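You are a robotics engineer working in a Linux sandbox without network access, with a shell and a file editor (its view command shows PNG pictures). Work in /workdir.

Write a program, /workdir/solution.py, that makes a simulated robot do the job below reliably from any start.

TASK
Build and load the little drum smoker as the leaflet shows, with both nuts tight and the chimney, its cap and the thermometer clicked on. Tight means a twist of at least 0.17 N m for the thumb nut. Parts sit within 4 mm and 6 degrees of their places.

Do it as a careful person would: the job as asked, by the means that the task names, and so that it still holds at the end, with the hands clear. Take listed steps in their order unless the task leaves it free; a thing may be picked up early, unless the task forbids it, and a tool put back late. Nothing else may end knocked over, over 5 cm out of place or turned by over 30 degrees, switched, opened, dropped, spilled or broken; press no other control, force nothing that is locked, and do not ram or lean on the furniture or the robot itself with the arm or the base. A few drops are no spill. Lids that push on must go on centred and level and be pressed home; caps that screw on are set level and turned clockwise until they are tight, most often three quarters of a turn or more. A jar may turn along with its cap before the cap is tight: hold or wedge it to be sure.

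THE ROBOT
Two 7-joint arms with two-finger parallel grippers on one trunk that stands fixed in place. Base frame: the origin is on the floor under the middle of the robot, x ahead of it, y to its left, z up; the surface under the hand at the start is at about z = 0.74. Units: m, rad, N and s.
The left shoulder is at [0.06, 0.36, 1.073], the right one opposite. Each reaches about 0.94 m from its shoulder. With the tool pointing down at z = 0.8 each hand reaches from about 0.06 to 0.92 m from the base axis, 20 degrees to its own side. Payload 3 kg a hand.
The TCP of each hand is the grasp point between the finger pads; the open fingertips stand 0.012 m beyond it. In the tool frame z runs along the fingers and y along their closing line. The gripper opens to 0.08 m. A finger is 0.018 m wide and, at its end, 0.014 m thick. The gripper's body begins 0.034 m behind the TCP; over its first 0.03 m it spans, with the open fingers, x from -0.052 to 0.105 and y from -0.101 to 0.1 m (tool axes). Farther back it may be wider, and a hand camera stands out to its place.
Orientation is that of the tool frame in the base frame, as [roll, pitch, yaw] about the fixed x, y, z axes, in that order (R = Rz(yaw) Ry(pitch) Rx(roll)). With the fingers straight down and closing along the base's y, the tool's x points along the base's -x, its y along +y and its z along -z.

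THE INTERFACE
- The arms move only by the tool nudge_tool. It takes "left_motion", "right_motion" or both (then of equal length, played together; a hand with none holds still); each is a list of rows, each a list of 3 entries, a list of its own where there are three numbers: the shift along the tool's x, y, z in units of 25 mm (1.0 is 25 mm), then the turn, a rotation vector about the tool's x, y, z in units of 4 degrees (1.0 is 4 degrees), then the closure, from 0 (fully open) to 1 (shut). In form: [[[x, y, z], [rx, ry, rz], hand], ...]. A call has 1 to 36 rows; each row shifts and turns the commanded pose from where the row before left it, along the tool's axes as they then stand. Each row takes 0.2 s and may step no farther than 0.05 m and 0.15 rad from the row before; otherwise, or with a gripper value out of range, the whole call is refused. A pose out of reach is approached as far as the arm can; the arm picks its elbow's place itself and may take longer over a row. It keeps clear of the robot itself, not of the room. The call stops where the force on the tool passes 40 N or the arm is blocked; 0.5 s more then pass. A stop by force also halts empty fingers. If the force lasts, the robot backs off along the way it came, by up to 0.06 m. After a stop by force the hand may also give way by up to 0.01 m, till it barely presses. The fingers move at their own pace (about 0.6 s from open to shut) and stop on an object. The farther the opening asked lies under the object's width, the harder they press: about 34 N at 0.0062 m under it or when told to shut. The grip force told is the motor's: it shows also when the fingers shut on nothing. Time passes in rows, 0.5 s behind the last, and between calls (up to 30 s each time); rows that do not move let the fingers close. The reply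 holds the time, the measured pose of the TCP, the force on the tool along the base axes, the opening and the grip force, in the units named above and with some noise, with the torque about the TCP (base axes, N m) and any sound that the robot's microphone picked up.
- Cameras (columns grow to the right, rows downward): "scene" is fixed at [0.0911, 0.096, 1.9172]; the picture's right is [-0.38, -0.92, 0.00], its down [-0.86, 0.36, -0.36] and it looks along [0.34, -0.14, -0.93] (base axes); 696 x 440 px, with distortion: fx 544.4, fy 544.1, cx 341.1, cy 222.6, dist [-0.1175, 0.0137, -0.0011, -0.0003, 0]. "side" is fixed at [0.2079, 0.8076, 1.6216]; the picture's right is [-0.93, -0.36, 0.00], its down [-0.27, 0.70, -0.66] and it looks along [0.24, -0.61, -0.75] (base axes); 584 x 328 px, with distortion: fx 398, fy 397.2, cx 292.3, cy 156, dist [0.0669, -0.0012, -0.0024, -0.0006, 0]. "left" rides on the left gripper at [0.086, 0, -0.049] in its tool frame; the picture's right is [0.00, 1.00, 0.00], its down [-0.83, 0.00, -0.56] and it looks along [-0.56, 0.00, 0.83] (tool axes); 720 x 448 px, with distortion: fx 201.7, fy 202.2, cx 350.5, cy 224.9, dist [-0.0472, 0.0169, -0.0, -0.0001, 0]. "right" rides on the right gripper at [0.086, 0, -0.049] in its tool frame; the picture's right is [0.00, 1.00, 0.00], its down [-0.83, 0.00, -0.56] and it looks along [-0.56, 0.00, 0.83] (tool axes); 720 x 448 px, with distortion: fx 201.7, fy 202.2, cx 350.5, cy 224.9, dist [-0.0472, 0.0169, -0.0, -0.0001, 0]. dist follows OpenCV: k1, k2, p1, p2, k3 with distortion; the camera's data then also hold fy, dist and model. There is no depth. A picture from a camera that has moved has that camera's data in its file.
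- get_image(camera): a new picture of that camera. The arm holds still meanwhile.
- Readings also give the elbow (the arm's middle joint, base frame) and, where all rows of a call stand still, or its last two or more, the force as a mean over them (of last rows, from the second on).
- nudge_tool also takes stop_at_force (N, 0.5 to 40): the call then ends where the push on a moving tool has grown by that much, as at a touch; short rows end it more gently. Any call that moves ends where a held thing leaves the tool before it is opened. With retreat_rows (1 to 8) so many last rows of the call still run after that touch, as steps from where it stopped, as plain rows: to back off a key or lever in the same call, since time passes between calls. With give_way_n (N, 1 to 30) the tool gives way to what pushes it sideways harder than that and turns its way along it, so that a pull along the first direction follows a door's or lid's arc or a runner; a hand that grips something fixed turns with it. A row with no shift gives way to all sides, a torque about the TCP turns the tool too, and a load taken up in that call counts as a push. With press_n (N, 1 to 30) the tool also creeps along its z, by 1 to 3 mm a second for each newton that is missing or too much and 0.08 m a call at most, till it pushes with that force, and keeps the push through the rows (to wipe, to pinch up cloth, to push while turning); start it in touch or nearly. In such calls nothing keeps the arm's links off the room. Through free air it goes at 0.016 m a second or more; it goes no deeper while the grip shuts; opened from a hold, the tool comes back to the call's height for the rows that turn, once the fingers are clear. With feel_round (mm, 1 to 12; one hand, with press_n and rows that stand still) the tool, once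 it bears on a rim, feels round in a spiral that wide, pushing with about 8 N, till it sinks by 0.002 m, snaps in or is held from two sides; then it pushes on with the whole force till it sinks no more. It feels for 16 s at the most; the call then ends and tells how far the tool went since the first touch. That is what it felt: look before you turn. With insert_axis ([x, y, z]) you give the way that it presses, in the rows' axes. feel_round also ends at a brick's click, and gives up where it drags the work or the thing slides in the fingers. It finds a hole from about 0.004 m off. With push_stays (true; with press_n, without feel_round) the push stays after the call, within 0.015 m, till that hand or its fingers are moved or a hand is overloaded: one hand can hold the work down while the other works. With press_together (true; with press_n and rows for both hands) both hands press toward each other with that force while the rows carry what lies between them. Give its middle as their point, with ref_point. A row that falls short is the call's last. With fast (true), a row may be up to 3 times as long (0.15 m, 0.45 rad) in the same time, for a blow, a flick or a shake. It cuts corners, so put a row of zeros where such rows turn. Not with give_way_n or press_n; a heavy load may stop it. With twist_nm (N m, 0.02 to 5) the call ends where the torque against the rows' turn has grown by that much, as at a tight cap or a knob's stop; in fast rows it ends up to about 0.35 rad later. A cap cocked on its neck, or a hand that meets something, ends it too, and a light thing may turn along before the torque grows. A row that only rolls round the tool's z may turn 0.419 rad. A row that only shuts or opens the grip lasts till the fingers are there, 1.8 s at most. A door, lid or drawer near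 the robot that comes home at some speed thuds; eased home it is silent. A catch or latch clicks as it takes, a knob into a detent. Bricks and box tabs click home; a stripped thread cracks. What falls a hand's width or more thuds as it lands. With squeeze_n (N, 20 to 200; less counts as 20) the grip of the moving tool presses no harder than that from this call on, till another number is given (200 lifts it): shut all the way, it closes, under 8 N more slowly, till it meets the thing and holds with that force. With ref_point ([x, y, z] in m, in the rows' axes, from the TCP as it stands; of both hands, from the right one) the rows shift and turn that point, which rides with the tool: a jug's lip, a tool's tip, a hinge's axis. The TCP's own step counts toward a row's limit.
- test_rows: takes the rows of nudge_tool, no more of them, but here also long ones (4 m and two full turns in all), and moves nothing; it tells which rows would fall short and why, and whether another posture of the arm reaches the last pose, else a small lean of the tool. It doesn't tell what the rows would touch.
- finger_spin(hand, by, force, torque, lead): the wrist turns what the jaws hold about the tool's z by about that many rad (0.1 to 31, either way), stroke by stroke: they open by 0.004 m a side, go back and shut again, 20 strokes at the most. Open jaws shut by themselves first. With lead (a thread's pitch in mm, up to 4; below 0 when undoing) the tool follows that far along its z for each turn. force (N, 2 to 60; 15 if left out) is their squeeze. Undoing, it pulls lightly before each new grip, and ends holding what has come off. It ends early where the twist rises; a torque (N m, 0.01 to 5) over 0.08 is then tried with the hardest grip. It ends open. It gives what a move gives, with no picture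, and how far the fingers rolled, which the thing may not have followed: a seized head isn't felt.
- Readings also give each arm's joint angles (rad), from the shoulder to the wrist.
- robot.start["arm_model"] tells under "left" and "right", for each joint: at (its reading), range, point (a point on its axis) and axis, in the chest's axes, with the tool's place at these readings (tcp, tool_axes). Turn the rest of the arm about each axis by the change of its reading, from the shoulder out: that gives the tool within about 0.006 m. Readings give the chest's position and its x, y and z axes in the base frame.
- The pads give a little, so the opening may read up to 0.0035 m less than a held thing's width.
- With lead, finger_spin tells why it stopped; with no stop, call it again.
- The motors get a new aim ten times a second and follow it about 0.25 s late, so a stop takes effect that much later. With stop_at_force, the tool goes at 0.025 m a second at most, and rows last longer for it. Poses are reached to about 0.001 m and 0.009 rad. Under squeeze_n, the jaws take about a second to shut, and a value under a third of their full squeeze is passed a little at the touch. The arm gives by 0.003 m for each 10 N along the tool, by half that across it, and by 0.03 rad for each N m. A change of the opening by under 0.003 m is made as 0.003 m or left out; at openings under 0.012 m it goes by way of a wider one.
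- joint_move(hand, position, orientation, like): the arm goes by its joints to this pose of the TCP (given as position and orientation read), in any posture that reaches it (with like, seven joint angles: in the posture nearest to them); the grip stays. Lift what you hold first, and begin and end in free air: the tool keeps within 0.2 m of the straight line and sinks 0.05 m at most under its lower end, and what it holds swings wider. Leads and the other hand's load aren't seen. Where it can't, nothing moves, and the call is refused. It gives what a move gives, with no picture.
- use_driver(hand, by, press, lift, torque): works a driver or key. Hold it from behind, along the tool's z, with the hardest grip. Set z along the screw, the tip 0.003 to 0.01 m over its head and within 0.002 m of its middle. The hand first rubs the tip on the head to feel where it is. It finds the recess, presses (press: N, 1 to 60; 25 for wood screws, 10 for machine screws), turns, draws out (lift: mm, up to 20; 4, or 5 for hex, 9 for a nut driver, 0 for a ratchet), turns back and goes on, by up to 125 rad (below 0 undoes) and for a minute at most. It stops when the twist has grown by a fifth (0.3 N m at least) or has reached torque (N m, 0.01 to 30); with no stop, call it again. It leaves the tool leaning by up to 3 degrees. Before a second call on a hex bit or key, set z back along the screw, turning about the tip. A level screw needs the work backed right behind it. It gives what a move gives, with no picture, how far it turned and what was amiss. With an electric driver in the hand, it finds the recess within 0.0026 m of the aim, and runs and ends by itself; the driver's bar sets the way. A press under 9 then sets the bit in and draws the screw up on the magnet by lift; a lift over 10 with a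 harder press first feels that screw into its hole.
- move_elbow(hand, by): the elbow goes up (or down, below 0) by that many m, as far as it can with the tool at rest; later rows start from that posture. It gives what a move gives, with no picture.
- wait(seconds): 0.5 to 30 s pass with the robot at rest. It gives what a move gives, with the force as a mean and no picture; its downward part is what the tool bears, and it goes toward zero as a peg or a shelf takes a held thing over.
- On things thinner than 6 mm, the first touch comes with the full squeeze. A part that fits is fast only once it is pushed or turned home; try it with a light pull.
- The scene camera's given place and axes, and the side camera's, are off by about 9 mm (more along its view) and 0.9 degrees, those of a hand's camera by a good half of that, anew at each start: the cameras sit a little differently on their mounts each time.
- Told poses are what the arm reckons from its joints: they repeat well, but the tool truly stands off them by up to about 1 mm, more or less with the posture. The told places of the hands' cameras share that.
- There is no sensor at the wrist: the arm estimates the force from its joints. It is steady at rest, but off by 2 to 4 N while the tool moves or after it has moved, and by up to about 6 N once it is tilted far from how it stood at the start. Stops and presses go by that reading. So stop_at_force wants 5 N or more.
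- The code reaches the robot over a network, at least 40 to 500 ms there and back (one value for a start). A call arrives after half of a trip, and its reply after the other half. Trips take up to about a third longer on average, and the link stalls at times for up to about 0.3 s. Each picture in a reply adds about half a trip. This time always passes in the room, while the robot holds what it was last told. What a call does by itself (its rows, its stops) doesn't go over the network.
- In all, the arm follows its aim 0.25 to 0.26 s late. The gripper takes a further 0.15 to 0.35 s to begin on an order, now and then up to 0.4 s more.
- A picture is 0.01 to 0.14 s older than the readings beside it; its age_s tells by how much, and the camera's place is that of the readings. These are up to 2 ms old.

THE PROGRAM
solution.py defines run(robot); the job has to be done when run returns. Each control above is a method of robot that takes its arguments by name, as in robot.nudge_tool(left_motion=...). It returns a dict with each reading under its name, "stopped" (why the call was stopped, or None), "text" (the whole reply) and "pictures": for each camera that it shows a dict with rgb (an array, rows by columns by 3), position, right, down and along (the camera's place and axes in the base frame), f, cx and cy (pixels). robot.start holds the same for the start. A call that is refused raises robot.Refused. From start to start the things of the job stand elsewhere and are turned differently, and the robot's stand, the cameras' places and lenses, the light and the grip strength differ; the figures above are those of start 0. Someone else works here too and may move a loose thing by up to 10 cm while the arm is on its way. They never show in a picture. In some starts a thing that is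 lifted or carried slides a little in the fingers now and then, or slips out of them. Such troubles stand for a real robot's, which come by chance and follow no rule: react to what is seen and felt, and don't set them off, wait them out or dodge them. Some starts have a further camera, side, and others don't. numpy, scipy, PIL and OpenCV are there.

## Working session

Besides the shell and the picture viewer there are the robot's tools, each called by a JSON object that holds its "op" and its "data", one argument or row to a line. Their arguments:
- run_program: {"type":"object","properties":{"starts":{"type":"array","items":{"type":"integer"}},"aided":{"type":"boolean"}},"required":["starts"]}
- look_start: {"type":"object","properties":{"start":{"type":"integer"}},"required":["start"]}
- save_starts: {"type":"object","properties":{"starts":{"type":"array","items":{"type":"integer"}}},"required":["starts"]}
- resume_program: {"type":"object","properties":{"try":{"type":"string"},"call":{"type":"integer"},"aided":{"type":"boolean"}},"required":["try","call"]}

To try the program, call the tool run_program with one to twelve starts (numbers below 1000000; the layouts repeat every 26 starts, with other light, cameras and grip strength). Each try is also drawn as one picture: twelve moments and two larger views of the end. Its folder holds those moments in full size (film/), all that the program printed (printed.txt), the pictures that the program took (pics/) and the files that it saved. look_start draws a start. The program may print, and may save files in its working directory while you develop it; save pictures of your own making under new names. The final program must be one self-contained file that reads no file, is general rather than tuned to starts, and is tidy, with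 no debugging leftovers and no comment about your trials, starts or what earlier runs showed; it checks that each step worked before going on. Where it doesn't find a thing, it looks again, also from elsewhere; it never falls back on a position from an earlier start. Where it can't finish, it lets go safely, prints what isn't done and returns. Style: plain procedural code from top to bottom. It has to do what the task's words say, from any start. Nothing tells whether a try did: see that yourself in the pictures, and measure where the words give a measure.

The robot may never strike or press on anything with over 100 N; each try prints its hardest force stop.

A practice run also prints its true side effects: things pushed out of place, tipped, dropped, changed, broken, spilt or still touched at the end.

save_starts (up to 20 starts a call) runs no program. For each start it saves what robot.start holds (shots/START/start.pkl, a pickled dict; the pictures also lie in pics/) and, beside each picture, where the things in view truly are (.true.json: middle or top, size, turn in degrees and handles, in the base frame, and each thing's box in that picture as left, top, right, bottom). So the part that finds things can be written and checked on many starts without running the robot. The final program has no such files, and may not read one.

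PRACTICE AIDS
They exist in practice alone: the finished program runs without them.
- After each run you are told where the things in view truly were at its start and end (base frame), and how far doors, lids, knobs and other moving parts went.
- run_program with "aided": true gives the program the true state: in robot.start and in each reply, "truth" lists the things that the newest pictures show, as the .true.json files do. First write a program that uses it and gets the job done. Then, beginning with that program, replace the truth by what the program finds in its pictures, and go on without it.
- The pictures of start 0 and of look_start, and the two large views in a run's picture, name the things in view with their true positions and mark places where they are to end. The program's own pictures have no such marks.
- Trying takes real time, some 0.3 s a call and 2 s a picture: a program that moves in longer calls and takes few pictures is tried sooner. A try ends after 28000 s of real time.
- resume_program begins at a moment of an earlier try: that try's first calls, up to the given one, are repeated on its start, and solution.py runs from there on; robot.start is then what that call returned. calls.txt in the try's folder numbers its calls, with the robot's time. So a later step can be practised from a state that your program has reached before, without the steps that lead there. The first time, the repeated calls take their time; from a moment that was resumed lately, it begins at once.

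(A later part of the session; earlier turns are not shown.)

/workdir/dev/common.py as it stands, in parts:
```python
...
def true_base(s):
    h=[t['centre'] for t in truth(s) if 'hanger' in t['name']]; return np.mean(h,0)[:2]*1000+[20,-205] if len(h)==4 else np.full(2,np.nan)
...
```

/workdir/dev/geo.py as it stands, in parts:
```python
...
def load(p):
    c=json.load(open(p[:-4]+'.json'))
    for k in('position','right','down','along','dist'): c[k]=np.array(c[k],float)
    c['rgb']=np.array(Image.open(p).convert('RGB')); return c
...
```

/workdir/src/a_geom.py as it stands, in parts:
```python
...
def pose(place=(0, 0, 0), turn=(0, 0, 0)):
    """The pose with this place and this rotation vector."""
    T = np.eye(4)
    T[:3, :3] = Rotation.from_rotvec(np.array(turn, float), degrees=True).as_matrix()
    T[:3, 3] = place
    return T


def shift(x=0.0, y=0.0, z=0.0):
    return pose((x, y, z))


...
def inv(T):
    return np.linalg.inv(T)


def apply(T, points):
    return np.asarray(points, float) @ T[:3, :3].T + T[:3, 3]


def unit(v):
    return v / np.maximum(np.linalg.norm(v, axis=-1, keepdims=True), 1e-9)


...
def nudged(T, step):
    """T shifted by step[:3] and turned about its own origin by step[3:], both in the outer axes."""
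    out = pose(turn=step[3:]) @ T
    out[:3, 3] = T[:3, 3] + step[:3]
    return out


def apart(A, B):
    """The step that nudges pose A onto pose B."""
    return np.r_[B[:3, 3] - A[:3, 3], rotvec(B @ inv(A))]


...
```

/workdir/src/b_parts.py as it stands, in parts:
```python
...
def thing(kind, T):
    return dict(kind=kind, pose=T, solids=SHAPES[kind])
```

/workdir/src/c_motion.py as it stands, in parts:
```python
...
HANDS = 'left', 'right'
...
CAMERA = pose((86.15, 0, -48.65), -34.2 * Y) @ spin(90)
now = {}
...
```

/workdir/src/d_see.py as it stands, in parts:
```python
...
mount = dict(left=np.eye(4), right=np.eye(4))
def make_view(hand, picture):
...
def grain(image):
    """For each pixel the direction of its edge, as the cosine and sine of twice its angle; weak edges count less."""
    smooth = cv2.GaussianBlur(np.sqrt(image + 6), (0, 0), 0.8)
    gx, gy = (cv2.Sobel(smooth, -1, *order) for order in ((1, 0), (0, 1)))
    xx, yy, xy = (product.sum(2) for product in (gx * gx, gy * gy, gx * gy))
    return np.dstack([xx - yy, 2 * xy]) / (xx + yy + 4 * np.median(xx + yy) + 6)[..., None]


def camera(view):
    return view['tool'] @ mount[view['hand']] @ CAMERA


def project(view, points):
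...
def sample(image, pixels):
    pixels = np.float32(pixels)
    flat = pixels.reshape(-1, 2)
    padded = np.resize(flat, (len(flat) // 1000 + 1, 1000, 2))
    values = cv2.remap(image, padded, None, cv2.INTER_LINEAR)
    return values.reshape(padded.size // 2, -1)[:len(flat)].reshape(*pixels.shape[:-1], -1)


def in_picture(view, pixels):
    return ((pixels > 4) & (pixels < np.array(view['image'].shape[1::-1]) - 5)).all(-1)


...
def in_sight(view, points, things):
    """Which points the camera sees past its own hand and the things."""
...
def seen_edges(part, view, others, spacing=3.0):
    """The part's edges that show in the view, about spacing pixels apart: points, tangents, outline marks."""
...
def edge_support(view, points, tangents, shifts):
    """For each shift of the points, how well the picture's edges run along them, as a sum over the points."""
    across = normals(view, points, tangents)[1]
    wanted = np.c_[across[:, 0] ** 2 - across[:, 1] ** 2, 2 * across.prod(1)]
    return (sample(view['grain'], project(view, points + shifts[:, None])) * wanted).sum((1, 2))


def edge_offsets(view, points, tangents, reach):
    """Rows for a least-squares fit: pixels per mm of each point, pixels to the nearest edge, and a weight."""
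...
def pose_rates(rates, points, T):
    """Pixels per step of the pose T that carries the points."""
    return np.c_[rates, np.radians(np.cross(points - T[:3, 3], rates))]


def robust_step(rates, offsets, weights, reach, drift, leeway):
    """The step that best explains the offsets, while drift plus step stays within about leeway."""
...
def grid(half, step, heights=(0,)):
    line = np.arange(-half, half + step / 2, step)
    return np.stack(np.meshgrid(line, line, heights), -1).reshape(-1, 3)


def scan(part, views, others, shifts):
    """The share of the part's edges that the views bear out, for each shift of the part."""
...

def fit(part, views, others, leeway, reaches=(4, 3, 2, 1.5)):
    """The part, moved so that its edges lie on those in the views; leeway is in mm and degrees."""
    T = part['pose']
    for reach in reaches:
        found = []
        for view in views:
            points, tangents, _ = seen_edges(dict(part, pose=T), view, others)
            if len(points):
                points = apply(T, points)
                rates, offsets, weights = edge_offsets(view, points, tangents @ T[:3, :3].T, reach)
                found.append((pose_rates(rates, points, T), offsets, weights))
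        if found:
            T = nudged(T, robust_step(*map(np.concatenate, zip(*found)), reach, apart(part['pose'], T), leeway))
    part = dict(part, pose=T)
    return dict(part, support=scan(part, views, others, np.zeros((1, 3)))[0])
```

{"op": "run_program", "data": {
  "starts": [0,2,3,5,7,9,11,12,13,17,21,24]
}}

```text
start 0: the program ran to its end; ended at 71 s after 39 calls; force stops 0; side effects: none; picture: runs/011_start0/film.png
truly, at the start (base frame, m): charcoal basket middle [0.438, -0.307, 0.762], turned 93.0 degrees; briquette middle [0.725, -0.139, 0.769], turned -84.0 degrees; briquette middle [0.665, -0.139, 0.769], turned -124.0 degrees; briquette middle [0.551, -0.165, 0.769], turned -143.0 degrees; briquette middle [0.39, -0.141, 0.769], turned -10.0 degrees; hickory chunk middle [0.456, -0.203, 0.771], turned -74.0 degrees; smoker drum middle [0.505, 0.456, 0.812], turned -4.0 degrees; hanging rod middle [0.411, 0.12, 0.767], turned -90.0 degrees; hanging rod middle [0.466, 0.12, 0.767], turned -90.0 degrees; sausage hanger middle [0.537, 0.26, 0.817], turned 0.0 degrees; sausage hanger middle [0.577, 0.26, 0.817], turned 0.0 degrees; sausage hanger middle [0.617, 0.26, 0.817], turned 0.0 degrees; sausage hanger middle [0.657, 0.26, 0.817], turned 0.0 degrees; smoker lid middle [0.707, -0.313, 0.785], turned -146.0 degrees; thumb nut middle [0.373, 0.0, 0.763], turned 140.0 degrees; thumb nut middle [0.472, -0.005, 0.763], turned -90.0 degrees
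truly, at the end (base frame, m): charcoal basket middle [0.438, -0.307, 0.762], turned 93.0 degrees; briquette middle [0.725, -0.139, 0.769], turned -84.0 degrees; briquette middle [0.665, -0.139, 0.769], turned -124.0 degrees; briquette middle [0.551, -0.165, 0.769], turned -143.0 degrees; briquette middle [0.39, -0.141, 0.769], turned -10.0 degrees; hickory chunk middle [0.456, -0.203, 0.771], turned -74.0 degrees; smoker drum middle [0.505, 0.456, 0.812], turned -4.0 degrees; hanging rod middle [0.411, 0.12, 0.767], turned -90.0 degrees; hanging rod middle [0.466, 0.12, 0.767], turned -90.0 degrees; sausage hanger middle [0.537, 0.26, 0.817], turned 0.0 degrees; sausage hanger middle [0.577, 0.26, 0.817], turned 0.0 degrees; sausage hanger middle [0.617, 0.26, 0.817], turned 0.0 degrees; sausage hanger middle [0.657, 0.26, 0.817], turned 0.0 degrees; smoker lid middle [0.707, -0.313, 0.785], turned -146.0 degrees; thumb nut middle [0.373, 0.0, 0.763], turned 140.0 degrees; thumb nut middle [0.472, -0.005, 0.763], turned -90.0 degrees

start 2: the program ran to its end; ended at 58 s after 39 calls; force stops 0; side effects: none; picture: runs/011_start2/film.png
truly, at the start (base frame, m): charcoal basket middle [0.405, -0.255, 0.762], turned -90.0 degrees; briquette middle [0.632, -0.1, 0.769], turned -90.0 degrees; briquette middle [0.566, -0.1, 0.769], turned -90.0 degrees; briquette middle [0.5, -0.1, 0.769], turned -90.0 degrees; briquette middle [0.543, -0.274, 0.769], turned -129.0 degrees; hickory chunk middle [0.545, -0.16, 0.771], turned -11.0 degrees; smoker drum middle [0.527, 0.458, 0.812], turned 6.0 degrees; hanging rod middle [0.361, 0.17, 0.767], turned -90.0 degrees; hanging rod middle [0.416, 0.17, 0.767], turned -90.0 degrees; sausage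 hanger middle [0.487, 0.31, 0.817], turned 0.0 degrees; sausage hanger middle [0.527, 0.31, 0.817], turned 0.0 degrees; sausage hanger middle [0.567, 0.31, 0.817], turned 0.0 degrees; sausage hanger middle [0.607, 0.31, 0.817], turned 0.0 degrees; smoker lid middle [0.683, -0.274, 0.783], turned 169.0 degrees; thumb nut middle [0.422, 0.053, 0.763], turned 135.0 degrees; thumb nut middle [0.35, -0.148, 0.763], turned 119.0 degrees
truly, at the end (base frame, m): charcoal basket middle [0.405, -0.255, 0.762], turned -90.0 degrees; briquette middle [0.632, -0.1, 0.769], turned -90.0 degrees; briquette middle [0.566, -0.1, 0.769], turned -90.0 degrees; briquette middle [0.5, -0.1, 0.769], turned -90.0 degrees; briquette middle [0.543, -0.274, 0.769], turned -129.0 degrees; hickory chunk middle [0.545, -0.16, 0.771], turned -11.0 degrees; smoker drum middle [0.527, 0.458, 0.812], turned 6.0 degrees; hanging rod middle [0.361, 0.17, 0.767], turned -90.0 degrees; hanging rod middle [0.416, 0.17, 0.767], turned -90.0 degrees; sausage hanger middle [0.487, 0.31, 0.817], turned 0.0 degrees; sausage hanger middle [0.527, 0.31, 0.817], turned 0.0 degrees; sausage hanger middle [0.567, 0.31, 0.817], turned 0.0 degrees; sausage hanger middle [0.607, 0.31, 0.817], turned 0.0 degrees; smoker lid middle [0.683, -0.274, 0.783], turned 169.0 degrees; thumb nut middle [0.422, 0.053, 0.763], turned 135.0 degrees; thumb nut middle [0.35, -0.148, 0.763], turned 119.0 degrees

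start 3: the program ran to its end; ended at 54 s after 39 calls; force stops 0; side effects: none; picture: runs/011_start3/film.png
truly, at the start (base frame, m): charcoal basket middle [0.513, -0.436, 0.762], turned 3.0 degrees; briquette middle [0.809, -0.156, 0.756], turned 91.0 degrees; briquette middle [0.776, -0.005, 0.769], turned 88.0 degrees; briquette middle [0.521, -0.313, 0.769], turned -100.0 degrees; briquette middle [0.45, -0.249, 0.769], turned -14.0 degrees; hickory chunk middle [0.552, -0.074, 0.771], turned 23.0 degrees; smoker drum middle [0.641, 0.439, 0.812], turned -114.0 degrees; hanging rod middle [0.461, 0.07, 0.767], turned -90.0 degrees; hanging rod middle [0.516, 0.07, 0.767], turned -90.0 degrees; sausage hanger middle [0.587, 0.21, 0.817], turned 0.0 degrees; sausage hanger middle [0.627, 0.21, 0.817], turned 0.0 degrees; sausage hanger middle [0.667, 0.21, 0.817], turned 0.0 degrees; sausage hanger middle [0.707, 0.21, 0.817], turned 0.0 degrees; smoker lid middle [0.705, -0.367, 0.785], turned 158.0 degrees; thumb nut middle [0.43, -0.06, 0.763], turned 19.0 degrees; thumb nut middle [0.645, -0.224, 0.763], turned 157.0 degrees
truly, at the end (base frame, m): charcoal basket middle [0.513, -0.436, 0.762], turned 3.0 degrees; briquette middle [0.809, -0.156, 0.756], turned 91.0 degrees; briquette middle [0.776, -0.005, 0.769], turned 88.0 degrees; briquette middle [0.521, -0.313, 0.769], turned -100.0 degrees; briquette middle [0.45, -0.249, 0.769], turned -14.0 degrees; hickory chunk middle [0.552, -0.074, 0.771], turned 23.0 degrees; smoker drum middle [0.641, 0.439, 0.812], turned -114.0 degrees; hanging rod middle [0.461, 0.07, 0.767], turned -90.0 degrees; hanging rod middle [0.516, 0.07, 0.767], turned -90.0 degrees; sausage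 hanger middle [0.587, 0.21, 0.817], turned 0.0 degrees; sausage hanger middle [0.627, 0.21, 0.817], turned 0.0 degrees; sausage hanger middle [0.667, 0.21, 0.817], turned 0.0 degrees; sausage hanger middle [0.707, 0.21, 0.817], turned 0.0 degrees; smoker lid middle [0.705, -0.367, 0.785], turned 158.0 degrees; thumb nut middle [0.43, -0.06, 0.763], turned 19.0 degrees; thumb nut middle [0.645, -0.224, 0.763], turned 157.0 degrees

start 5: the program ran to its end; ended at 73 s after 39 calls; force stops 0; side effects: none; picture: runs/011_start5/film.png
truly, at the start (base frame, m): charcoal basket middle [0.339, -0.339, 0.762], turned 19.0 degrees; briquette middle [0.615, -0.187, 0.769], turned -87.0 degrees; briquette middle [0.557, -0.117, 0.769], turned -147.0 degrees; briquette middle [0.454, -0.168, 0.769], turned 73.0 degrees; briquette middle [0.384, -0.15, 0.769], turned -90.0 degrees; hickory chunk middle [0.268, -0.144, 0.771], turned 13.0 degrees; smoker drum middle [0.538, 0.448, 0.812], turned 156.0 degrees; hanging rod middle [0.311, 0.12, 0.767], turned -90.0 degrees; hanging rod middle [0.366, 0.12, 0.767], turned -90.0 degrees; sausage hanger middle [0.437, 0.26, 0.817], turned 0.0 degrees; sausage hanger middle [0.477, 0.26, 0.817], turned 0.0 degrees; sausage hanger middle [0.517, 0.26, 0.817], turned 0.0 degrees; sausage hanger middle [0.557, 0.26, 0.817], turned 0.0 degrees; smoker lid middle [0.602, -0.328, 0.784], turned 160.0 degrees; thumb nut middle [0.312, -0.005, 0.763], turned -90.0 degrees; thumb nut middle [0.499, -0.102, 0.763], turned -88.0 degrees
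truly, at the end (base frame, m): charcoal basket middle [0.339, -0.339, 0.762], turned 19.0 degrees; briquette middle [0.615, -0.187, 0.769], turned -87.0 degrees; briquette middle [0.557, -0.117, 0.769], turned -147.0 degrees; briquette middle [0.454, -0.168, 0.769], turned 73.0 degrees; briquette middle [0.384, -0.15, 0.769], turned -90.0 degrees; hickory chunk middle [0.268, -0.144, 0.771], turned 13.0 degrees; smoker drum middle [0.538, 0.448, 0.812], turned 156.0 degrees; hanging rod middle [0.311, 0.12, 0.767], turned -90.0 degrees; hanging rod middle [0.366, 0.12, 0.767], turned -90.0 degrees; sausage hanger middle [0.437, 0.26, 0.817], turned 0.0 degrees; sausage hanger middle [0.477, 0.26, 0.817], turned 0.0 degrees; sausage hanger middle [0.517, 0.26, 0.817], turned 0.0 degrees; sausage hanger middle [0.557, 0.26, 0.817], turned 0.0 degrees; smoker lid middle [0.602, -0.328, 0.784], turned 160.0 degrees; thumb nut middle [0.312, -0.005, 0.763], turned -90.0 degrees; thumb nut middle [0.499, -0.102, 0.763], turned -88.0 degrees

start 7: the program ran to its end; ended at 63 s after 39 calls; force stops 0; side effects: none; picture: runs/011_start7/film.png
truly, at the start (base frame, m): charcoal basket middle [0.368, -0.383, 0.762], turned -102.0 degrees; briquette middle [0.629, -0.134, 0.769], turned -91.0 degrees; briquette middle [0.62, -0.189, 0.769], turned -71.0 degrees; briquette middle [0.405, -0.214, 0.769], turned -153.0 degrees; briquette middle [0.407, -0.266, 0.769], turned -93.0 degrees; hickory chunk middle [0.451, -0.11, 0.771], turned 160.0 degrees; smoker drum middle [0.506, 0.454, 0.812], turned -28.0 degrees; hanging rod middle [0.361, 0.12, 0.767], turned -90.0 degrees; hanging rod middle [0.416, 0.12, 0.767], turned -90.0 degrees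; sausage hanger middle [0.487, 0.26, 0.817], turned 0.0 degrees; sausage hanger middle [0.527, 0.26, 0.817], turned 0.0 degrees; sausage hanger middle [0.567, 0.26, 0.817], turned 0.0 degrees; sausage hanger middle [0.607, 0.26, 0.817], turned 0.0 degrees; smoker lid middle [0.636, -0.349, 0.783], turned 48.0 degrees; thumb nut middle [0.463, -0.232, 0.763], turned 46.0 degrees; thumb nut middle [0.322, -0.206, 0.763], turned -65.0 degrees
truly, at the end (base frame, m): charcoal basket middle [0.368, -0.383, 0.762], turned -102.0 degrees; briquette middle [0.629, -0.134, 0.769], turned -91.0 degrees; briquette middle [0.62, -0.189, 0.769], turned -71.0 degrees; briquette middle [0.405, -0.214, 0.769], turned -153.0 degrees; briquette middle [0.407, -0.266, 0.769], turned -93.0 degrees; hickory chunk middle [0.451, -0.11, 0.771], turned 160.0 degrees; smoker drum middle [0.506, 0.454, 0.812], turned -28.0 degrees; hanging rod middle [0.361, 0.12, 0.767], turned -90.0 degrees; hanging rod middle [0.416, 0.12, 0.767], turned -90.0 degrees; sausage hanger middle [0.487, 0.26, 0.817], turned 0.0 degrees; sausage hanger middle [0.527, 0.26, 0.817], turned 0.0 degrees; sausage hanger middle [0.567, 0.26, 0.817], turned 0.0 degrees; sausage hanger middle [0.607, 0.26, 0.817], turned 0.0 degrees; smoker lid middle [0.636, -0.349, 0.783], turned 48.0 degrees; thumb nut middle [0.463, -0.232, 0.763], turned 46.0 degrees; thumb nut middle [0.322, -0.206, 0.763], turned -65.0 degrees

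start 9: the program ran to its end; ended at 64 s after 39 calls; force stops 0; side effects: none; picture: runs/011_start9/film.png
truly, at the start (base frame, m): charcoal basket middle [0.507, -0.351, 0.762], turned -105.0 degrees; briquette middle [0.73, -0.123, 0.769], turned 99.0 degrees; briquette middle [0.666, -0.15, 0.769], turned -90.0 degrees; briquette middle [0.606, -0.131, 0.769], turned -139.0 degrees; briquette middle [0.517, -0.185, 0.769], turned 156.0 degrees; hickory chunk middle [0.449, -0.13, 0.771], turned -67.0 degrees; smoker drum middle [0.576, 0.497, 0.812], turned -109.0 degrees; hanging rod middle [0.461, 0.12, 0.767], turned -90.0 degrees; hanging rod middle [0.516, 0.12, 0.767], turned -90.0 degrees; sausage hanger middle [0.587, 0.26, 0.817], turned 0.0 degrees; sausage hanger middle [0.627, 0.26, 0.817], turned 0.0 degrees; sausage hanger middle [0.667, 0.26, 0.817], turned 0.0 degrees; sausage hanger middle [0.707, 0.26, 0.817], turned 0.0 degrees; smoker lid middle [0.717, -0.316, 0.785], turned -48.0 degrees; thumb nut middle [0.462, -0.005, 0.763], turned -90.0 degrees; thumb nut middle [0.522, -0.005, 0.763], turned -90.0 degrees
truly, at the end (base frame, m): charcoal basket middle [0.507, -0.351, 0.762], turned -105.0 degrees; briquette middle [0.73, -0.123, 0.769], turned 99.0 degrees; briquette middle [0.666, -0.15, 0.769], turned -90.0 degrees; briquette middle [0.606, -0.131, 0.769], turned -139.0 degrees; briquette middle [0.517, -0.185, 0.769], turned 156.0 degrees; hickory chunk middle [0.449, -0.13, 0.771], turned -67.0 degrees; smoker drum middle [0.576, 0.497, 0.812], turned -109.0 degrees; hanging rod middle [0.461, 0.12, 0.767], turned -90.0 degrees; hanging rod middle [0.516, 0.12, 0.767], turned -90.0 degrees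; sausage hanger middle [0.587, 0.26, 0.817], turned 0.0 degrees; sausage hanger middle [0.627, 0.26, 0.817], turned 0.0 degrees; sausage hanger middle [0.667, 0.26, 0.817], turned 0.0 degrees; sausage hanger middle [0.707, 0.26, 0.817], turned 0.0 degrees; smoker lid middle [0.717, -0.316, 0.785], turned -48.0 degrees; thumb nut middle [0.462, -0.005, 0.763], turned -90.0 degrees; thumb nut middle [0.522, -0.005, 0.763], turned -90.0 degrees

start 11: the program ran to its end; ended at 58 s after 39 calls; force stops 0; side effects: none; picture: runs/011_start11/film.png
truly, at the start (base frame, m): charcoal basket middle [0.405, -0.205, 0.762], turned -90.0 degrees; briquette middle [0.65, -0.073, 0.769], turned -31.0 degrees; briquette middle [0.583, -0.045, 0.769], turned -168.0 degrees; briquette middle [0.326, -0.097, 0.769], turned -12.0 degrees; briquette middle [0.386, -0.004, 0.769], turned -176.0 degrees; hickory chunk middle [0.372, -0.333, 0.754], turned -4.0 degrees; smoker drum middle [0.46, 0.537, 0.812], turned -160.0 degrees; hanging rod middle [0.361, 0.22, 0.767], turned -90.0 degrees; hanging rod middle [0.416, 0.22, 0.767], turned -90.0 degrees; sausage hanger middle [0.487, 0.36, 0.817], turned 0.0 degrees; sausage hanger middle [0.527, 0.36, 0.817], turned 0.0 degrees; sausage hanger middle [0.567, 0.36, 0.817], turned 0.0 degrees; sausage hanger middle [0.607, 0.36, 0.817], turned 0.0 degrees; smoker lid middle [0.603, -0.238, 0.785], turned 61.0 degrees; thumb nut middle [0.319, 0.104, 0.763], turned -1.0 degrees; thumb nut middle [0.396, 0.09, 0.763], turned 169.0 degrees
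truly, at the end (base frame, m): charcoal basket middle [0.405, -0.205, 0.762], turned -90.0 degrees; briquette middle [0.65, -0.073, 0.769], turned -31.0 degrees; briquette middle [0.583, -0.045, 0.769], turned -168.0 degrees; briquette middle [0.326, -0.097, 0.769], turned -12.0 degrees; briquette middle [0.386, -0.004, 0.769], turned -176.0 degrees; hickory chunk middle [0.372, -0.333, 0.754], turned -4.0 degrees; smoker drum middle [0.46, 0.537, 0.812], turned -160.0 degrees; hanging rod middle [0.361, 0.22, 0.767], turned -90.0 degrees; hanging rod middle [0.416, 0.22, 0.767], turned -90.0 degrees; sausage hanger middle [0.487, 0.36, 0.817], turned 0.0 degrees; sausage hanger middle [0.527, 0.36, 0.817], turned 0.0 degrees; sausage hanger middle [0.567, 0.36, 0.817], turned 0.0 degrees; sausage hanger middle [0.607, 0.36, 0.817], turned 0.0 degrees; smoker lid middle [0.603, -0.238, 0.785], turned 61.0 degrees; thumb nut middle [0.319, 0.104, 0.763], turned -1.0 degrees; thumb nut middle [0.396, 0.09, 0.763], turned 169.0 degrees

start 12: the program ran to its end; ended at 54 s after 39 calls; force stops 0; side effects: none; picture: runs/011_start12/film.png
truly, at the start (base frame, m): charcoal basket middle [0.54, -0.24, 0.762], turned 88.0 degrees; briquette middle [0.69, -0.023, 0.769], turned 1.0 degrees; briquette middle [0.694, -0.11, 0.769], turned -100.0 degrees; briquette middle [0.612, -0.022, 0.769], turned -123.0 degrees; briquette middle [0.594, -0.094, 0.769], turned -2.0 degrees; hickory chunk middle [0.524, -0.05, 0.771], turned 179.0 degrees; smoker drum middle [0.605, 0.56, 0.812], turned -5.0 degrees; hanging rod middle [0.461, 0.22, 0.767], turned -90.0 degrees; hanging rod middle [0.516, 0.22, 0.767], turned -90.0 degrees; sausage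 hanger middle [0.587, 0.36, 0.817], turned 0.0 degrees; sausage hanger middle [0.627, 0.36, 0.817], turned 0.0 degrees; sausage hanger middle [0.667, 0.36, 0.817], turned 0.0 degrees; sausage hanger middle [0.707, 0.36, 0.817], turned 0.0 degrees; smoker lid middle [0.72, -0.233, 0.785], turned -10.0 degrees; thumb nut middle [0.489, -0.111, 0.763], turned 59.0 degrees; thumb nut middle [0.475, -0.001, 0.763], turned -177.0 degrees
truly, at the end (base frame, m): charcoal basket middle [0.54, -0.24, 0.762], turned 88.0 degrees; briquette middle [0.69, -0.023, 0.769], turned 1.0 degrees; briquette middle [0.694, -0.11, 0.769], turned -100.0 degrees; briquette middle [0.612, -0.022, 0.769], turned -123.0 degrees; briquette middle [0.594, -0.094, 0.769], turned -2.0 degrees; hickory chunk middle [0.524, -0.05, 0.771], turned 179.0 degrees; smoker drum middle [0.605, 0.56, 0.812], turned -5.0 degrees; hanging rod middle [0.461, 0.22, 0.767], turned -90.0 degrees; hanging rod middle [0.516, 0.22, 0.767], turned -90.0 degrees; sausage hanger middle [0.587, 0.36, 0.817], turned 0.0 degrees; sausage hanger middle [0.627, 0.36, 0.817], turned 0.0 degrees; sausage hanger middle [0.667, 0.36, 0.817], turned 0.0 degrees; sausage hanger middle [0.707, 0.36, 0.817], turned 0.0 degrees; smoker lid middle [0.72, -0.233, 0.785], turned -10.0 degrees; thumb nut middle [0.489, -0.111, 0.763], turned 59.0 degrees; thumb nut middle [0.475, -0.001, 0.763], turned -177.0 degrees
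right 20 110 False 45

start 13: the program ran to its end; ended at 62 s after 39 calls; force stops 0; side effects: none; picture: runs/011_start13/film.png
truly, at the start (base frame, m): charcoal basket middle [0.488, -0.327, 0.762], turned -173.0 degrees; briquette middle [0.666, -0.129, 0.769], turned 65.0 degrees; briquette middle [0.616, -0.15, 0.769], turned -90.0 degrees; briquette middle [0.381, -0.345, 0.769], turned 100.0 degrees; briquette middle [0.513, -0.16, 0.769], turned 1.0 degrees; hickory chunk middle [0.435, -0.116, 0.771], turned -173.0 degrees; smoker drum middle [0.578, 0.48, 0.812], turned -39.0 degrees; hanging rod middle [0.411, 0.12, 0.767], turned -90.0 degrees; hanging rod middle [0.466, 0.12, 0.767], turned -90.0 degrees; sausage hanger middle [0.537, 0.26, 0.817], turned 0.0 degrees; sausage hanger middle [0.577, 0.26, 0.817], turned 0.0 degrees; sausage hanger middle [0.617, 0.26, 0.817], turned 0.0 degrees; sausage hanger middle [0.657, 0.26, 0.817], turned 0.0 degrees; smoker lid middle [0.685, -0.289, 0.785], turned -25.0 degrees; thumb nut middle [0.412, -0.005, 0.763], turned -90.0 degrees; thumb nut middle [0.457, -0.039, 0.763], turned -132.0 degrees
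truly, at the end (base frame, m): charcoal basket middle [0.488, -0.327, 0.762], turned -173.0 degrees; briquette middle [0.666, -0.129, 0.769], turned 65.0 degrees; briquette middle [0.616, -0.15, 0.769], turned -90.0 degrees; briquette middle [0.381, -0.345, 0.769], turned 100.0 degrees; briquette middle [0.513, -0.16, 0.769], turned 1.0 degrees; hickory chunk middle [0.435, -0.116, 0.771], turned -173.0 degrees; smoker drum middle [0.578, 0.48, 0.812], turned -39.0 degrees; hanging rod middle [0.411, 0.12, 0.767], turned -90.0 degrees; hanging rod middle [0.466, 0.12, 0.767], turned -90.0 degrees; sausage hanger middle [0.537, 0.26, 0.817], turned 0.0 degrees; sausage hanger middle [0.577, 0.26, 0.817], turned 0.0 degrees; sausage hanger middle [0.617, 0.26, 0.817], turned 0.0 degrees; sausage hanger middle [0.657, 0.26, 0.817], turned 0.0 degrees; smoker lid middle [0.685, -0.289, 0.785], turned -25.0 degrees; thumb nut middle [0.412, -0.005, 0.763], turned -90.0 degrees; thumb nut middle [0.457, -0.039, 0.763], turned -132.0 degrees

start 17: the program ran to its end; ended at 59 s after 39 calls; force stops 0; side effects: none; picture: runs/011_start17/film.png
truly, at the start (base frame, m): charcoal basket middle [0.397, -0.261, 0.762], turned 3.0 degrees; briquette middle [0.589, -0.14, 0.769], turned 70.0 degrees; briquette middle [0.516, -0.1, 0.769], turned -90.0 degrees; briquette middle [0.449, -0.077, 0.769], turned -28.0 degrees; briquette middle [0.498, -0.265, 0.769], turned 9.0 degrees; hickory chunk middle [0.277, -0.078, 0.771], turned 55.0 degrees; smoker drum middle [0.473, 0.538, 0.812], turned -174.0 degrees; hanging rod middle [0.311, 0.17, 0.767], turned -90.0 degrees; hanging rod middle [0.366, 0.17, 0.767], turned -90.0 degrees;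 sausage hanger middle [0.437, 0.31, 0.817], turned 0.0 degrees; sausage hanger middle [0.477, 0.31, 0.817], turned 0.0 degrees; sausage hanger middle [0.517, 0.31, 0.817], turned 0.0 degrees; sausage hanger middle [0.557, 0.31, 0.817], turned 0.0 degrees; smoker lid middle [0.623, -0.275, 0.783], turned 176.0 degrees; thumb nut middle [0.275, 0.034, 0.763], turned 10.0 degrees; thumb nut middle [0.331, -0.002, 0.763], turned 93.0 degrees
truly, at the end (base frame, m): charcoal basket middle [0.397, -0.261, 0.762], turned 3.0 degrees; briquette middle [0.589, -0.14, 0.769], turned 70.0 degrees; briquette middle [0.516, -0.1, 0.769], turned -90.0 degrees; briquette middle [0.449, -0.077, 0.769], turned -28.0 degrees; briquette middle [0.498, -0.265, 0.769], turned 9.0 degrees; hickory chunk middle [0.277, -0.078, 0.771], turned 55.0 degrees; smoker drum middle [0.473, 0.538, 0.812], turned -174.0 degrees; hanging rod middle [0.311, 0.17, 0.767], turned -90.0 degrees; hanging rod middle [0.366, 0.17, 0.767], turned -90.0 degrees; sausage hanger middle [0.437, 0.31, 0.817], turned 0.0 degrees; sausage hanger middle [0.477, 0.31, 0.817], turned 0.0 degrees; sausage hanger middle [0.517, 0.31, 0.817], turned 0.0 degrees; sausage hanger middle [0.557, 0.31, 0.817], turned 0.0 degrees; smoker lid middle [0.623, -0.275, 0.783], turned 176.0 degrees; thumb nut middle [0.275, 0.034, 0.763], turned 10.0 degrees; thumb nut middle [0.331, -0.002, 0.763], turned 93.0 degrees

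start 21: the program ran to its end; ended at 59 s after 39 calls; force stops 0; side effects: none; picture: runs/011_start21/film.png
truly, at the start (base frame, m): charcoal basket middle [0.35, -0.362, 0.762], turned -76.0 degrees; briquette middle [0.626, 0.033, 0.769], turned -5.0 degrees; briquette middle [0.522, -0.179, 0.769], turned -65.0 degrees; briquette middle [0.461, -0.175, 0.769], turned -76.0 degrees; briquette middle [0.407, -0.196, 0.769], turned -16.0 degrees; hickory chunk middle [0.294, -0.182, 0.771], turned -17.0 degrees; smoker drum middle [0.475, 0.482, 0.812], turned 101.0 degrees; hanging rod middle [0.311, 0.12, 0.767], turned -90.0 degrees; hanging rod middle [0.366, 0.12, 0.767], turned -90.0 degrees; sausage hanger middle [0.437, 0.26, 0.817], turned 0.0 degrees; sausage hanger middle [0.477, 0.26, 0.817], turned 0.0 degrees; sausage hanger middle [0.517, 0.26, 0.817], turned 0.0 degrees; sausage hanger middle [0.557, 0.26, 0.817], turned 0.0 degrees; smoker lid middle [0.569, -0.328, 0.785], turned -34.0 degrees; thumb nut middle [0.298, -0.128, 0.763], turned -115.0 degrees; thumb nut middle [0.339, -0.199, 0.763], turned 178.0 degrees
truly, at the end (base frame, m): charcoal basket middle [0.35, -0.362, 0.762], turned -76.0 degrees; briquette middle [0.626, 0.033, 0.769], turned -5.0 degrees; briquette middle [0.522, -0.179, 0.769], turned -65.0 degrees; briquette middle [0.461, -0.175, 0.769], turned -76.0 degrees; briquette middle [0.407, -0.196, 0.769], turned -16.0 degrees; hickory chunk middle [0.294, -0.182, 0.771], turned -17.0 degrees; smoker drum middle [0.475, 0.482, 0.812], turned 101.0 degrees; hanging rod middle [0.311, 0.12, 0.767], turned -90.0 degrees; hanging rod middle [0.366, 0.12, 0.767], turned -90.0 degrees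; sausage hanger middle [0.437, 0.26, 0.817], turned 0.0 degrees; sausage hanger middle [0.477, 0.26, 0.817], turned 0.0 degrees; sausage hanger middle [0.517, 0.26, 0.817], turned 0.0 degrees; sausage hanger middle [0.557, 0.26, 0.817], turned 0.0 degrees; smoker lid middle [0.569, -0.328, 0.785], turned -34.0 degrees; thumb nut middle [0.298, -0.128, 0.763], turned -115.0 degrees; thumb nut middle [0.339, -0.199, 0.763], turned 178.0 degrees

start 24: the program ran to its end; ended at 71 s after 39 calls; force stops 0; side effects: none; picture: runs/011_start24/film.png
truly, at the start (base frame, m): charcoal basket middle [0.555, -0.355, 0.762], turned -90.0 degrees; briquette middle [0.785, -0.223, 0.769], turned -111.0 degrees; briquette middle [0.72, -0.183, 0.769], turned -9.0 degrees; briquette middle [0.641, -0.223, 0.769], turned 9.0 degrees; briquette middle [0.509, -0.135, 0.769], turned -108.0 degrees; hickory chunk middle [0.481, -0.191, 0.771], turned -69.0 degrees; smoker drum middle [0.657, 0.469, 0.811], turned -170.0 degrees; hanging rod middle [0.511, 0.07, 0.767], turned -90.0 degrees; hanging rod middle [0.566, 0.07, 0.767], turned -90.0 degrees; sausage hanger middle [0.637, 0.21, 0.817], turned 0.0 degrees; sausage hanger middle [0.677, 0.21, 0.817], turned 0.0 degrees; sausage hanger middle [0.717, 0.21, 0.817], turned 0.0 degrees; sausage hanger middle [0.757, 0.21, 0.817], turned 0.0 degrees; smoker lid middle [0.732, -0.35, 0.785], turned -90.0 degrees; thumb nut middle [0.564, -0.157, 0.763], turned 154.0 degrees; thumb nut middle [0.498, -0.078, 0.763], turned 76.0 degrees
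truly, at the end (base frame, m): charcoal basket middle [0.555, -0.355, 0.762], turned -90.0 degrees; briquette middle [0.785, -0.223, 0.769], turned -111.0 degrees; briquette middle [0.72, -0.183, 0.769], turned -9.0 degrees; briquette middle [0.641, -0.223, 0.769], turned 9.0 degrees; briquette middle [0.509, -0.135, 0.769], turned -108.0 degrees; hickory chunk middle [0.481, -0.191, 0.771], turned -69.0 degrees; smoker drum middle [0.657, 0.469, 0.811], turned -170.0 degrees; hanging rod middle [0.511, 0.07, 0.767], turned -90.0 degrees; hanging rod middle [0.566, 0.07, 0.767], turned -90.0 degrees; sausage hanger middle [0.637, 0.21, 0.817], turned 0.0 degrees; sausage hanger middle [0.677, 0.21, 0.817], turned 0.0 degrees; sausage hanger middle [0.717, 0.21, 0.817], turned 0.0 degrees; sausage hanger middle [0.757, 0.21, 0.817], turned 0.0 degrees; smoker lid middle [0.732, -0.35, 0.785], turned -90.0 degrees; thumb nut middle [0.564, -0.157, 0.763], turned 154.0 degrees; thumb nut middle [0.498, -0.078, 0.763], turned 76.0 degrees
```

```bash
cd /workdir
cat >> dev/common.py <<'E'
def load_view(f,g=80.):
    c=json.load(open(f[:-4]+'.json')); c['rgb']=np.array(Image.open(f).convert('RGB')); h='left' if 'left' in os.path.basename(f) else 'right'
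    now['reading']={h+'_finger_gap':g/1000,h+'_position':[0,0,0],h+'_orientation':[0,0,0]}; v=make_view(h,c); v['file']=f; return v
def run_views(run):
    return [load_view(f) for f in sorted(glob.glob(f'/workdir/runs/{run}/pics/*.png')) if not os.path.basename(f).startswith('000') and ('left' in f or 'right' in f)]
SURV=[0,2,3,5,7,9,11,12,13,17,21,24]
E
cat > src/e_calib.py <<'E'


# ---------------------------------------------------------------- where the hand cameras truly sit

def fingertip_edges(width):
    """Points and tangents of the edges that the open fingertips show to their camera, in the tool's axes."""
    lines = np.array([[(10.3, 2, 8.2), (10.3, 11.6, 8.2)], [(10.3, 8.2, -4.6), (10.3, 8.2, 6.2)],
                      [(10.3, 13.1, -4.6), (10.3, 13.1, 6.2)], [(-6.5, 1.5, -6.6), (-6.5, 5.8, -6.6)],
                      [(-4.5, 7.3, -6.6), (8.3, 7.3, -6.6)]]) + Y * width / 2
    starts, ends = np.vstack([lines, lines * (1, -1, 1)]).transpose(1, 0, 2)
    points = np.linspace(starts, ends, 8).reshape(-1, 3)
    return points, np.tile(unit(ends - starts), (8, 1))


def mount_rates(rates, points, view):
    """Pixels per step of the camera's mount."""
    world = -pose_rates(rates, points, view['tool'] @ mount[view['hand']])
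    return world @ np.kron(np.eye(2), view['tool'][:3, :3])


def calibrate(hand, views, parts):
    """Sets the camera's mount so that the fingertips and the parts look right in all views; returns the parts."""
    blend = np.mean([view['image'] for view in views], 0)
    fingers = dict(views[0], tool=np.eye(4), image=blend, grain=grain(blend))
    tips, tip_tangents = fingertip_edges(np.mean([view['gap'] for view in views]))
    if np.allclose(mount[hand], np.eye(4)):
        shifts = grid(14, 1, np.arange(-14, 15))
        mount[hand] = shift(*-shifts[edge_support(fingers, tips, tip_tangents, shifts).argmax()])
        parts = [fit(part, views, [], (20, 20, 20, 1, 1, 5), (10, 8, 6, 4)) for part in parts]
    first = [part['pose'] for part in parts]
    leeway = np.r_[10, 10, 10, 1, 1, 1, np.tile((20, 20, 20, 1, 1, 5), len(parts))]
    for reach in 5, 4, 3, 2, 2, 1.5:
        rates, offsets, weights = edge_offsets(fingers, tips, tip_tangents, reach)
        found = [(np.c_[mount_rates(rates, tips, fingers), np.zeros((len(tips), 6 * len(parts)))], offsets, 3 * weights)]
        for view in views:
            for k, part in enumerate(parts):
                points, tangents, _ = seen_edges(part, view, parts[:k] + parts[k + 1:])
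                if len(points):
                    points = apply(part['pose'], points)
                    rates, offsets, weights = edge_offsets(view, points, tangents @ part['pose'][:3, :3].T, reach)
                    own = np.kron(np.eye(len(parts))[k], pose_rates(rates, points, part['pose']))
                    found.append((np.c_[mount_rates(rates, points, view), own], offsets, weights))
        drift = np.concatenate([apart(np.eye(4), mount[hand])] + [apart(T, p['pose']) for T, p in zip(first, parts)])
        steps = robust_step(*map(np.concatenate, zip(*found)), reach, drift, leeway).reshape(-1, 6)
        mount[hand] = nudged(mount[hand], steps[0])
        parts = [dict(part, pose=nudged(part['pose'], step)) for part, step in zip(parts, steps[1:])]
    return parts
E
cat > dev/t10.py <<'E'
from common import *
M1=pickle.load(open('m1.pkl','rb')); out={}; items=[]
for s in SURV:
    vs=run_views(f'011_start{s}'); t0=time.time(); B=np.r_[true_base(s),752]
    for h in HANDS:
        mount[h]=np.eye(4); hv=[v for v in vs if v['hand']==h]
        b,=calibrate(h,hv,[thing('base',pose(B+np.random.randn(3)*5,-90*Z))])
        d=apart(pose(B,-90*Z),b['pose'])
        print(s,h[0],apart(np.eye(4),mount[h]),d,'%.2f %.1fs'%(scan(b,hv,[],np.zeros((1,3)))[0],time.time()-t0))
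        if (s,h) in M1: m=M1[s,h]; print('    ',apart(np.eye(4),CAMERA@pose(m[:3]*1000,np.degrees(m[3:]))@inv(CAMERA)))
        out[s,h]=mount[h].copy(),b
pickle.dump(out,open('cal.pkl','wb'))
E
cd dev; python t10.py
```

```text
0 l [ 4.32  0.04  2.64 -0.35  0.19 -0.  ] [-3.18 -0.61  1.29  2.8  -4.48 -1.33] 0.27 1.0s
     [ 4.82  0.05  3.3  -0.39  0.28 -0.13]
0 r [ 3.7  -1.53 -7.6  -0.14  0.02  0.27] [-0.9   0.46 -0.19  0.1   0.04  0.11] 0.66 1.8s
     [ 4.02 -1.26 -6.93 -0.11 -0.17 -0.16]
2 l [3.17 0.12 2.57 0.02 0.77 0.08] [ 0.28  0.57 -0.14 -0.11 -0.08  0.08] 0.66 0.9s
2 r [-9.42 -1.52  3.07 -0.45 -0.07  0.24] [-0.94  1.21 -1.23  0.08 -0.15  0.03] 0.68 1.7s
3 l [ 5.27 -1.37 -5.9   0.56 -0.2   0.26] [-1.68  0.59 -1.42 -0.07  0.26 -0.06] 0.66 0.9s
3 r [-0.58  0.37  5.22 -0.47  0.3  -0.22] [-1.34  1.76  0.08  0.28  0.21  0.08] 0.66 2.0s
5 l [-3.23 -5.85  2.49 -0.01  0.26  0.09] [ 1.43 -0.43 -0.15 -0.11 -0.13  0.01] 0.68 1.0s
5 r [ 2.08 -0.05  6.42 -0.37  0.3  -0.44] [ 1.93 -0.06  0.28  0.04 -0.07 -0.03] 0.65 2.0s
7 l [-4.63 -2.75 -5.05  0.49 -0.2  -0.21] [ 1.29  0.49 -2.12  0.05 -0.62  0.13] 0.65 0.8s
7 r [ 2.59  5.31 -2.31 -0.3   0.18  0.02] [ 1.04  0.3  -0.13  0.03 -0.09  0.04] 0.66 1.8s
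9 l [-5.4  -0.07 10.95  0.06 -0.3  -0.53] [-0.74 -0.14 -0.21 -0.03 -0.04 -0.02] 0.65 0.9s
9 r [-1.08  0.43 -0.58  0.18 -0.17  0.65] [-1.49  0.34 -0.49  0.14  0.12  0.12] 0.64 1.7s
11 l [ 1.49 -2.05  6.33 -0.25  0.45  0.05] [ 0.7  -0.02 -0.33 -0.05  0.03 -0.03] 0.69 0.9s
11 r [-8.48 -1.94  0.66 -0.55 -0.05  0.15] [-1.09  6.55  6.8   4.99  0.25  0.38] 0.37 1.8s
12 l [ 1.11  1.41  4.47 -0.21  0.39  0.47] [-0.48  1.2  -0.85  0.01  0.07  0.12] 0.65 1.1s
12 r [-2.92 -3.46  1.9  -0.01  0.97 -0.48] [-0.82  0.6  -0.67  0.07  0.12 -0.08] 0.64 2.3s
13 l [-4.75 -4.04 -5.1   0.41 -0.03 -0.45] [-0.79 -1.43 -0.72 -0.12 -0.07 -0.07] 0.70 1.1s
     [-4.67 -3.92 -5.22  0.42 -0.07 -0.65]
13 r [ 5.09 -6.6  -9.68 -0.27 -0.48 -0.13] [-0.06  0.48  0.04  0.07  0.11  0.09] 0.65 1.9s
     [ 5.17 -6.49 -9.06 -0.33 -0.58 -0.19]
17 l [ 1.47 -0.54 -1.86 -0.04 -0.13  0.12] [ 9.06 -5.05  0.67  0.03  1.19  1.68] 0.19 1.2s
17 r [-1.06 -0.17  1.83 -0.01 -0.    0.05] [ 0.87  0.4  -0.31  0.02 -0.03  0.02] 0.64 2.1s
21 l [ 3.2   0.83  0.76  0.01  0.31 -0.42] [-0.31  0.03 -0.2  -0.1  -0.15  0.05] 0.69 1.0s
21 r [-4.72  3.61  3.27 -0.2   0.37  0.12] [-0.38 -0.04 -0.19  0.05 -0.03  0.05] 0.65 1.8s
24 l [-2.98  5.1   1.82  0.1   0.53  0.29] [-1.11 -0.44 -0.72 -0.12  0.03 -0.03] 0.63 1.2s
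24 r [-8.2   0.54 10.69 -0.35 -0.04  0.75] [-0.37 -0.33  0.3   0.08 -0.14  0.09] 0.67 2.0s
```

```bash
cd /workdir; python - <<'E'
import re
p='src/e_calib.py'; s=open(p).read()
s=s.replace("""        parts = [fit(part, views, [], (20, 20, 20, 1, 1, 5), (10, 8, 6, 4)) for part in parts]
""","""        parts = [slide(part, views[:3], [], grid(21, 3, np.arange(-21, 22, 3))) for part in parts]
""")
s=s.replace("for reach in 5, 4, 3, 2, 2, 1.5:","for reach in 4, 3, 3, 2, 2, 1.5:")
open(p,'w').write(s)
p='src/d_see.py'; s=open(p).read()
s=s.replace('''def fit(part''','''def slide(part, views, others, shifts):
    """The part, moved by the shift that the views bear out best."""
    support = scan(part, views, others, shifts)
    return dict(part, pose=shift(*shifts[support.argmax()]) @ part['pose'], support=support.max())


def fit(part''')
open(p,'w').write(s)
E
cd dev; python t10.py | awk '{print}' | grep -v '^   ' | awk '{printf "%s %s %s | ", $1,$2,$(NF-1)}'; cat > t11.py <<'E'
from common import *
cal=pickle.load(open('cal.pkl','rb')); T=[]
for s in (3,5,7,11,12,24):
    vs=run_views(f'011_start{s}')
    for h in HANDS: mount[h]=cal[s,h][0]
    b=cal[s,'right'][1]; B=b['pose'][:3,3]
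    xs,ys=np.meshgrid(np.arange(220,-340,-2.),np.arange(620,-620,-2.),indexing='ij'); P=np.stack([xs,ys,0*xs+4],-1)+B; st=[]
    for v in vs:
        u=project(v,P); ok=in_sight(v,P[::4,::4].reshape(-1,3),[]).reshape(P[::4,::4].shape[:2]); ok=np.kron(ok,np.ones((4,4)))>0
        d=unit(P-camera(v)[:3,3]); ok&=(d[...,2]<-0.6)&in_picture(v,u)
        c=sample(v['image'],u); c[~ok]=np.nan; st.append(c)
    T.append(np.nan_to_num(np.nanmedian(st,0)).astype(np.uint8))
Image.fromarray(np.vstack([np.hstack(T[i:i+2]) for i in(0,2,4)])).save('../v/a.png')
E
python t11.py 2>/dev/null
```

```text
0 l 0.66 | 0 r 0.66 | 2 l 0.66 | 2 r 0.68 | 3 l 0.66 | 3 r 0.66 | 5 l 0.68 | 5 r 0.65 | 7 l 0.65 | 7 r 0.66 | 9 l 0.65 | 9 r 0.64 | 11 l 0.69 | 11 r 0.68 | 12 l 0.65 | 12 r 0.64 | 13 l 0.70 | 13 r 0.65 | 17 l 0.64 | 17 r 0.64 | 21 l 0.69 | 21 r 0.65 | 24 l 0.63 | 24 r 0.67 | 
```

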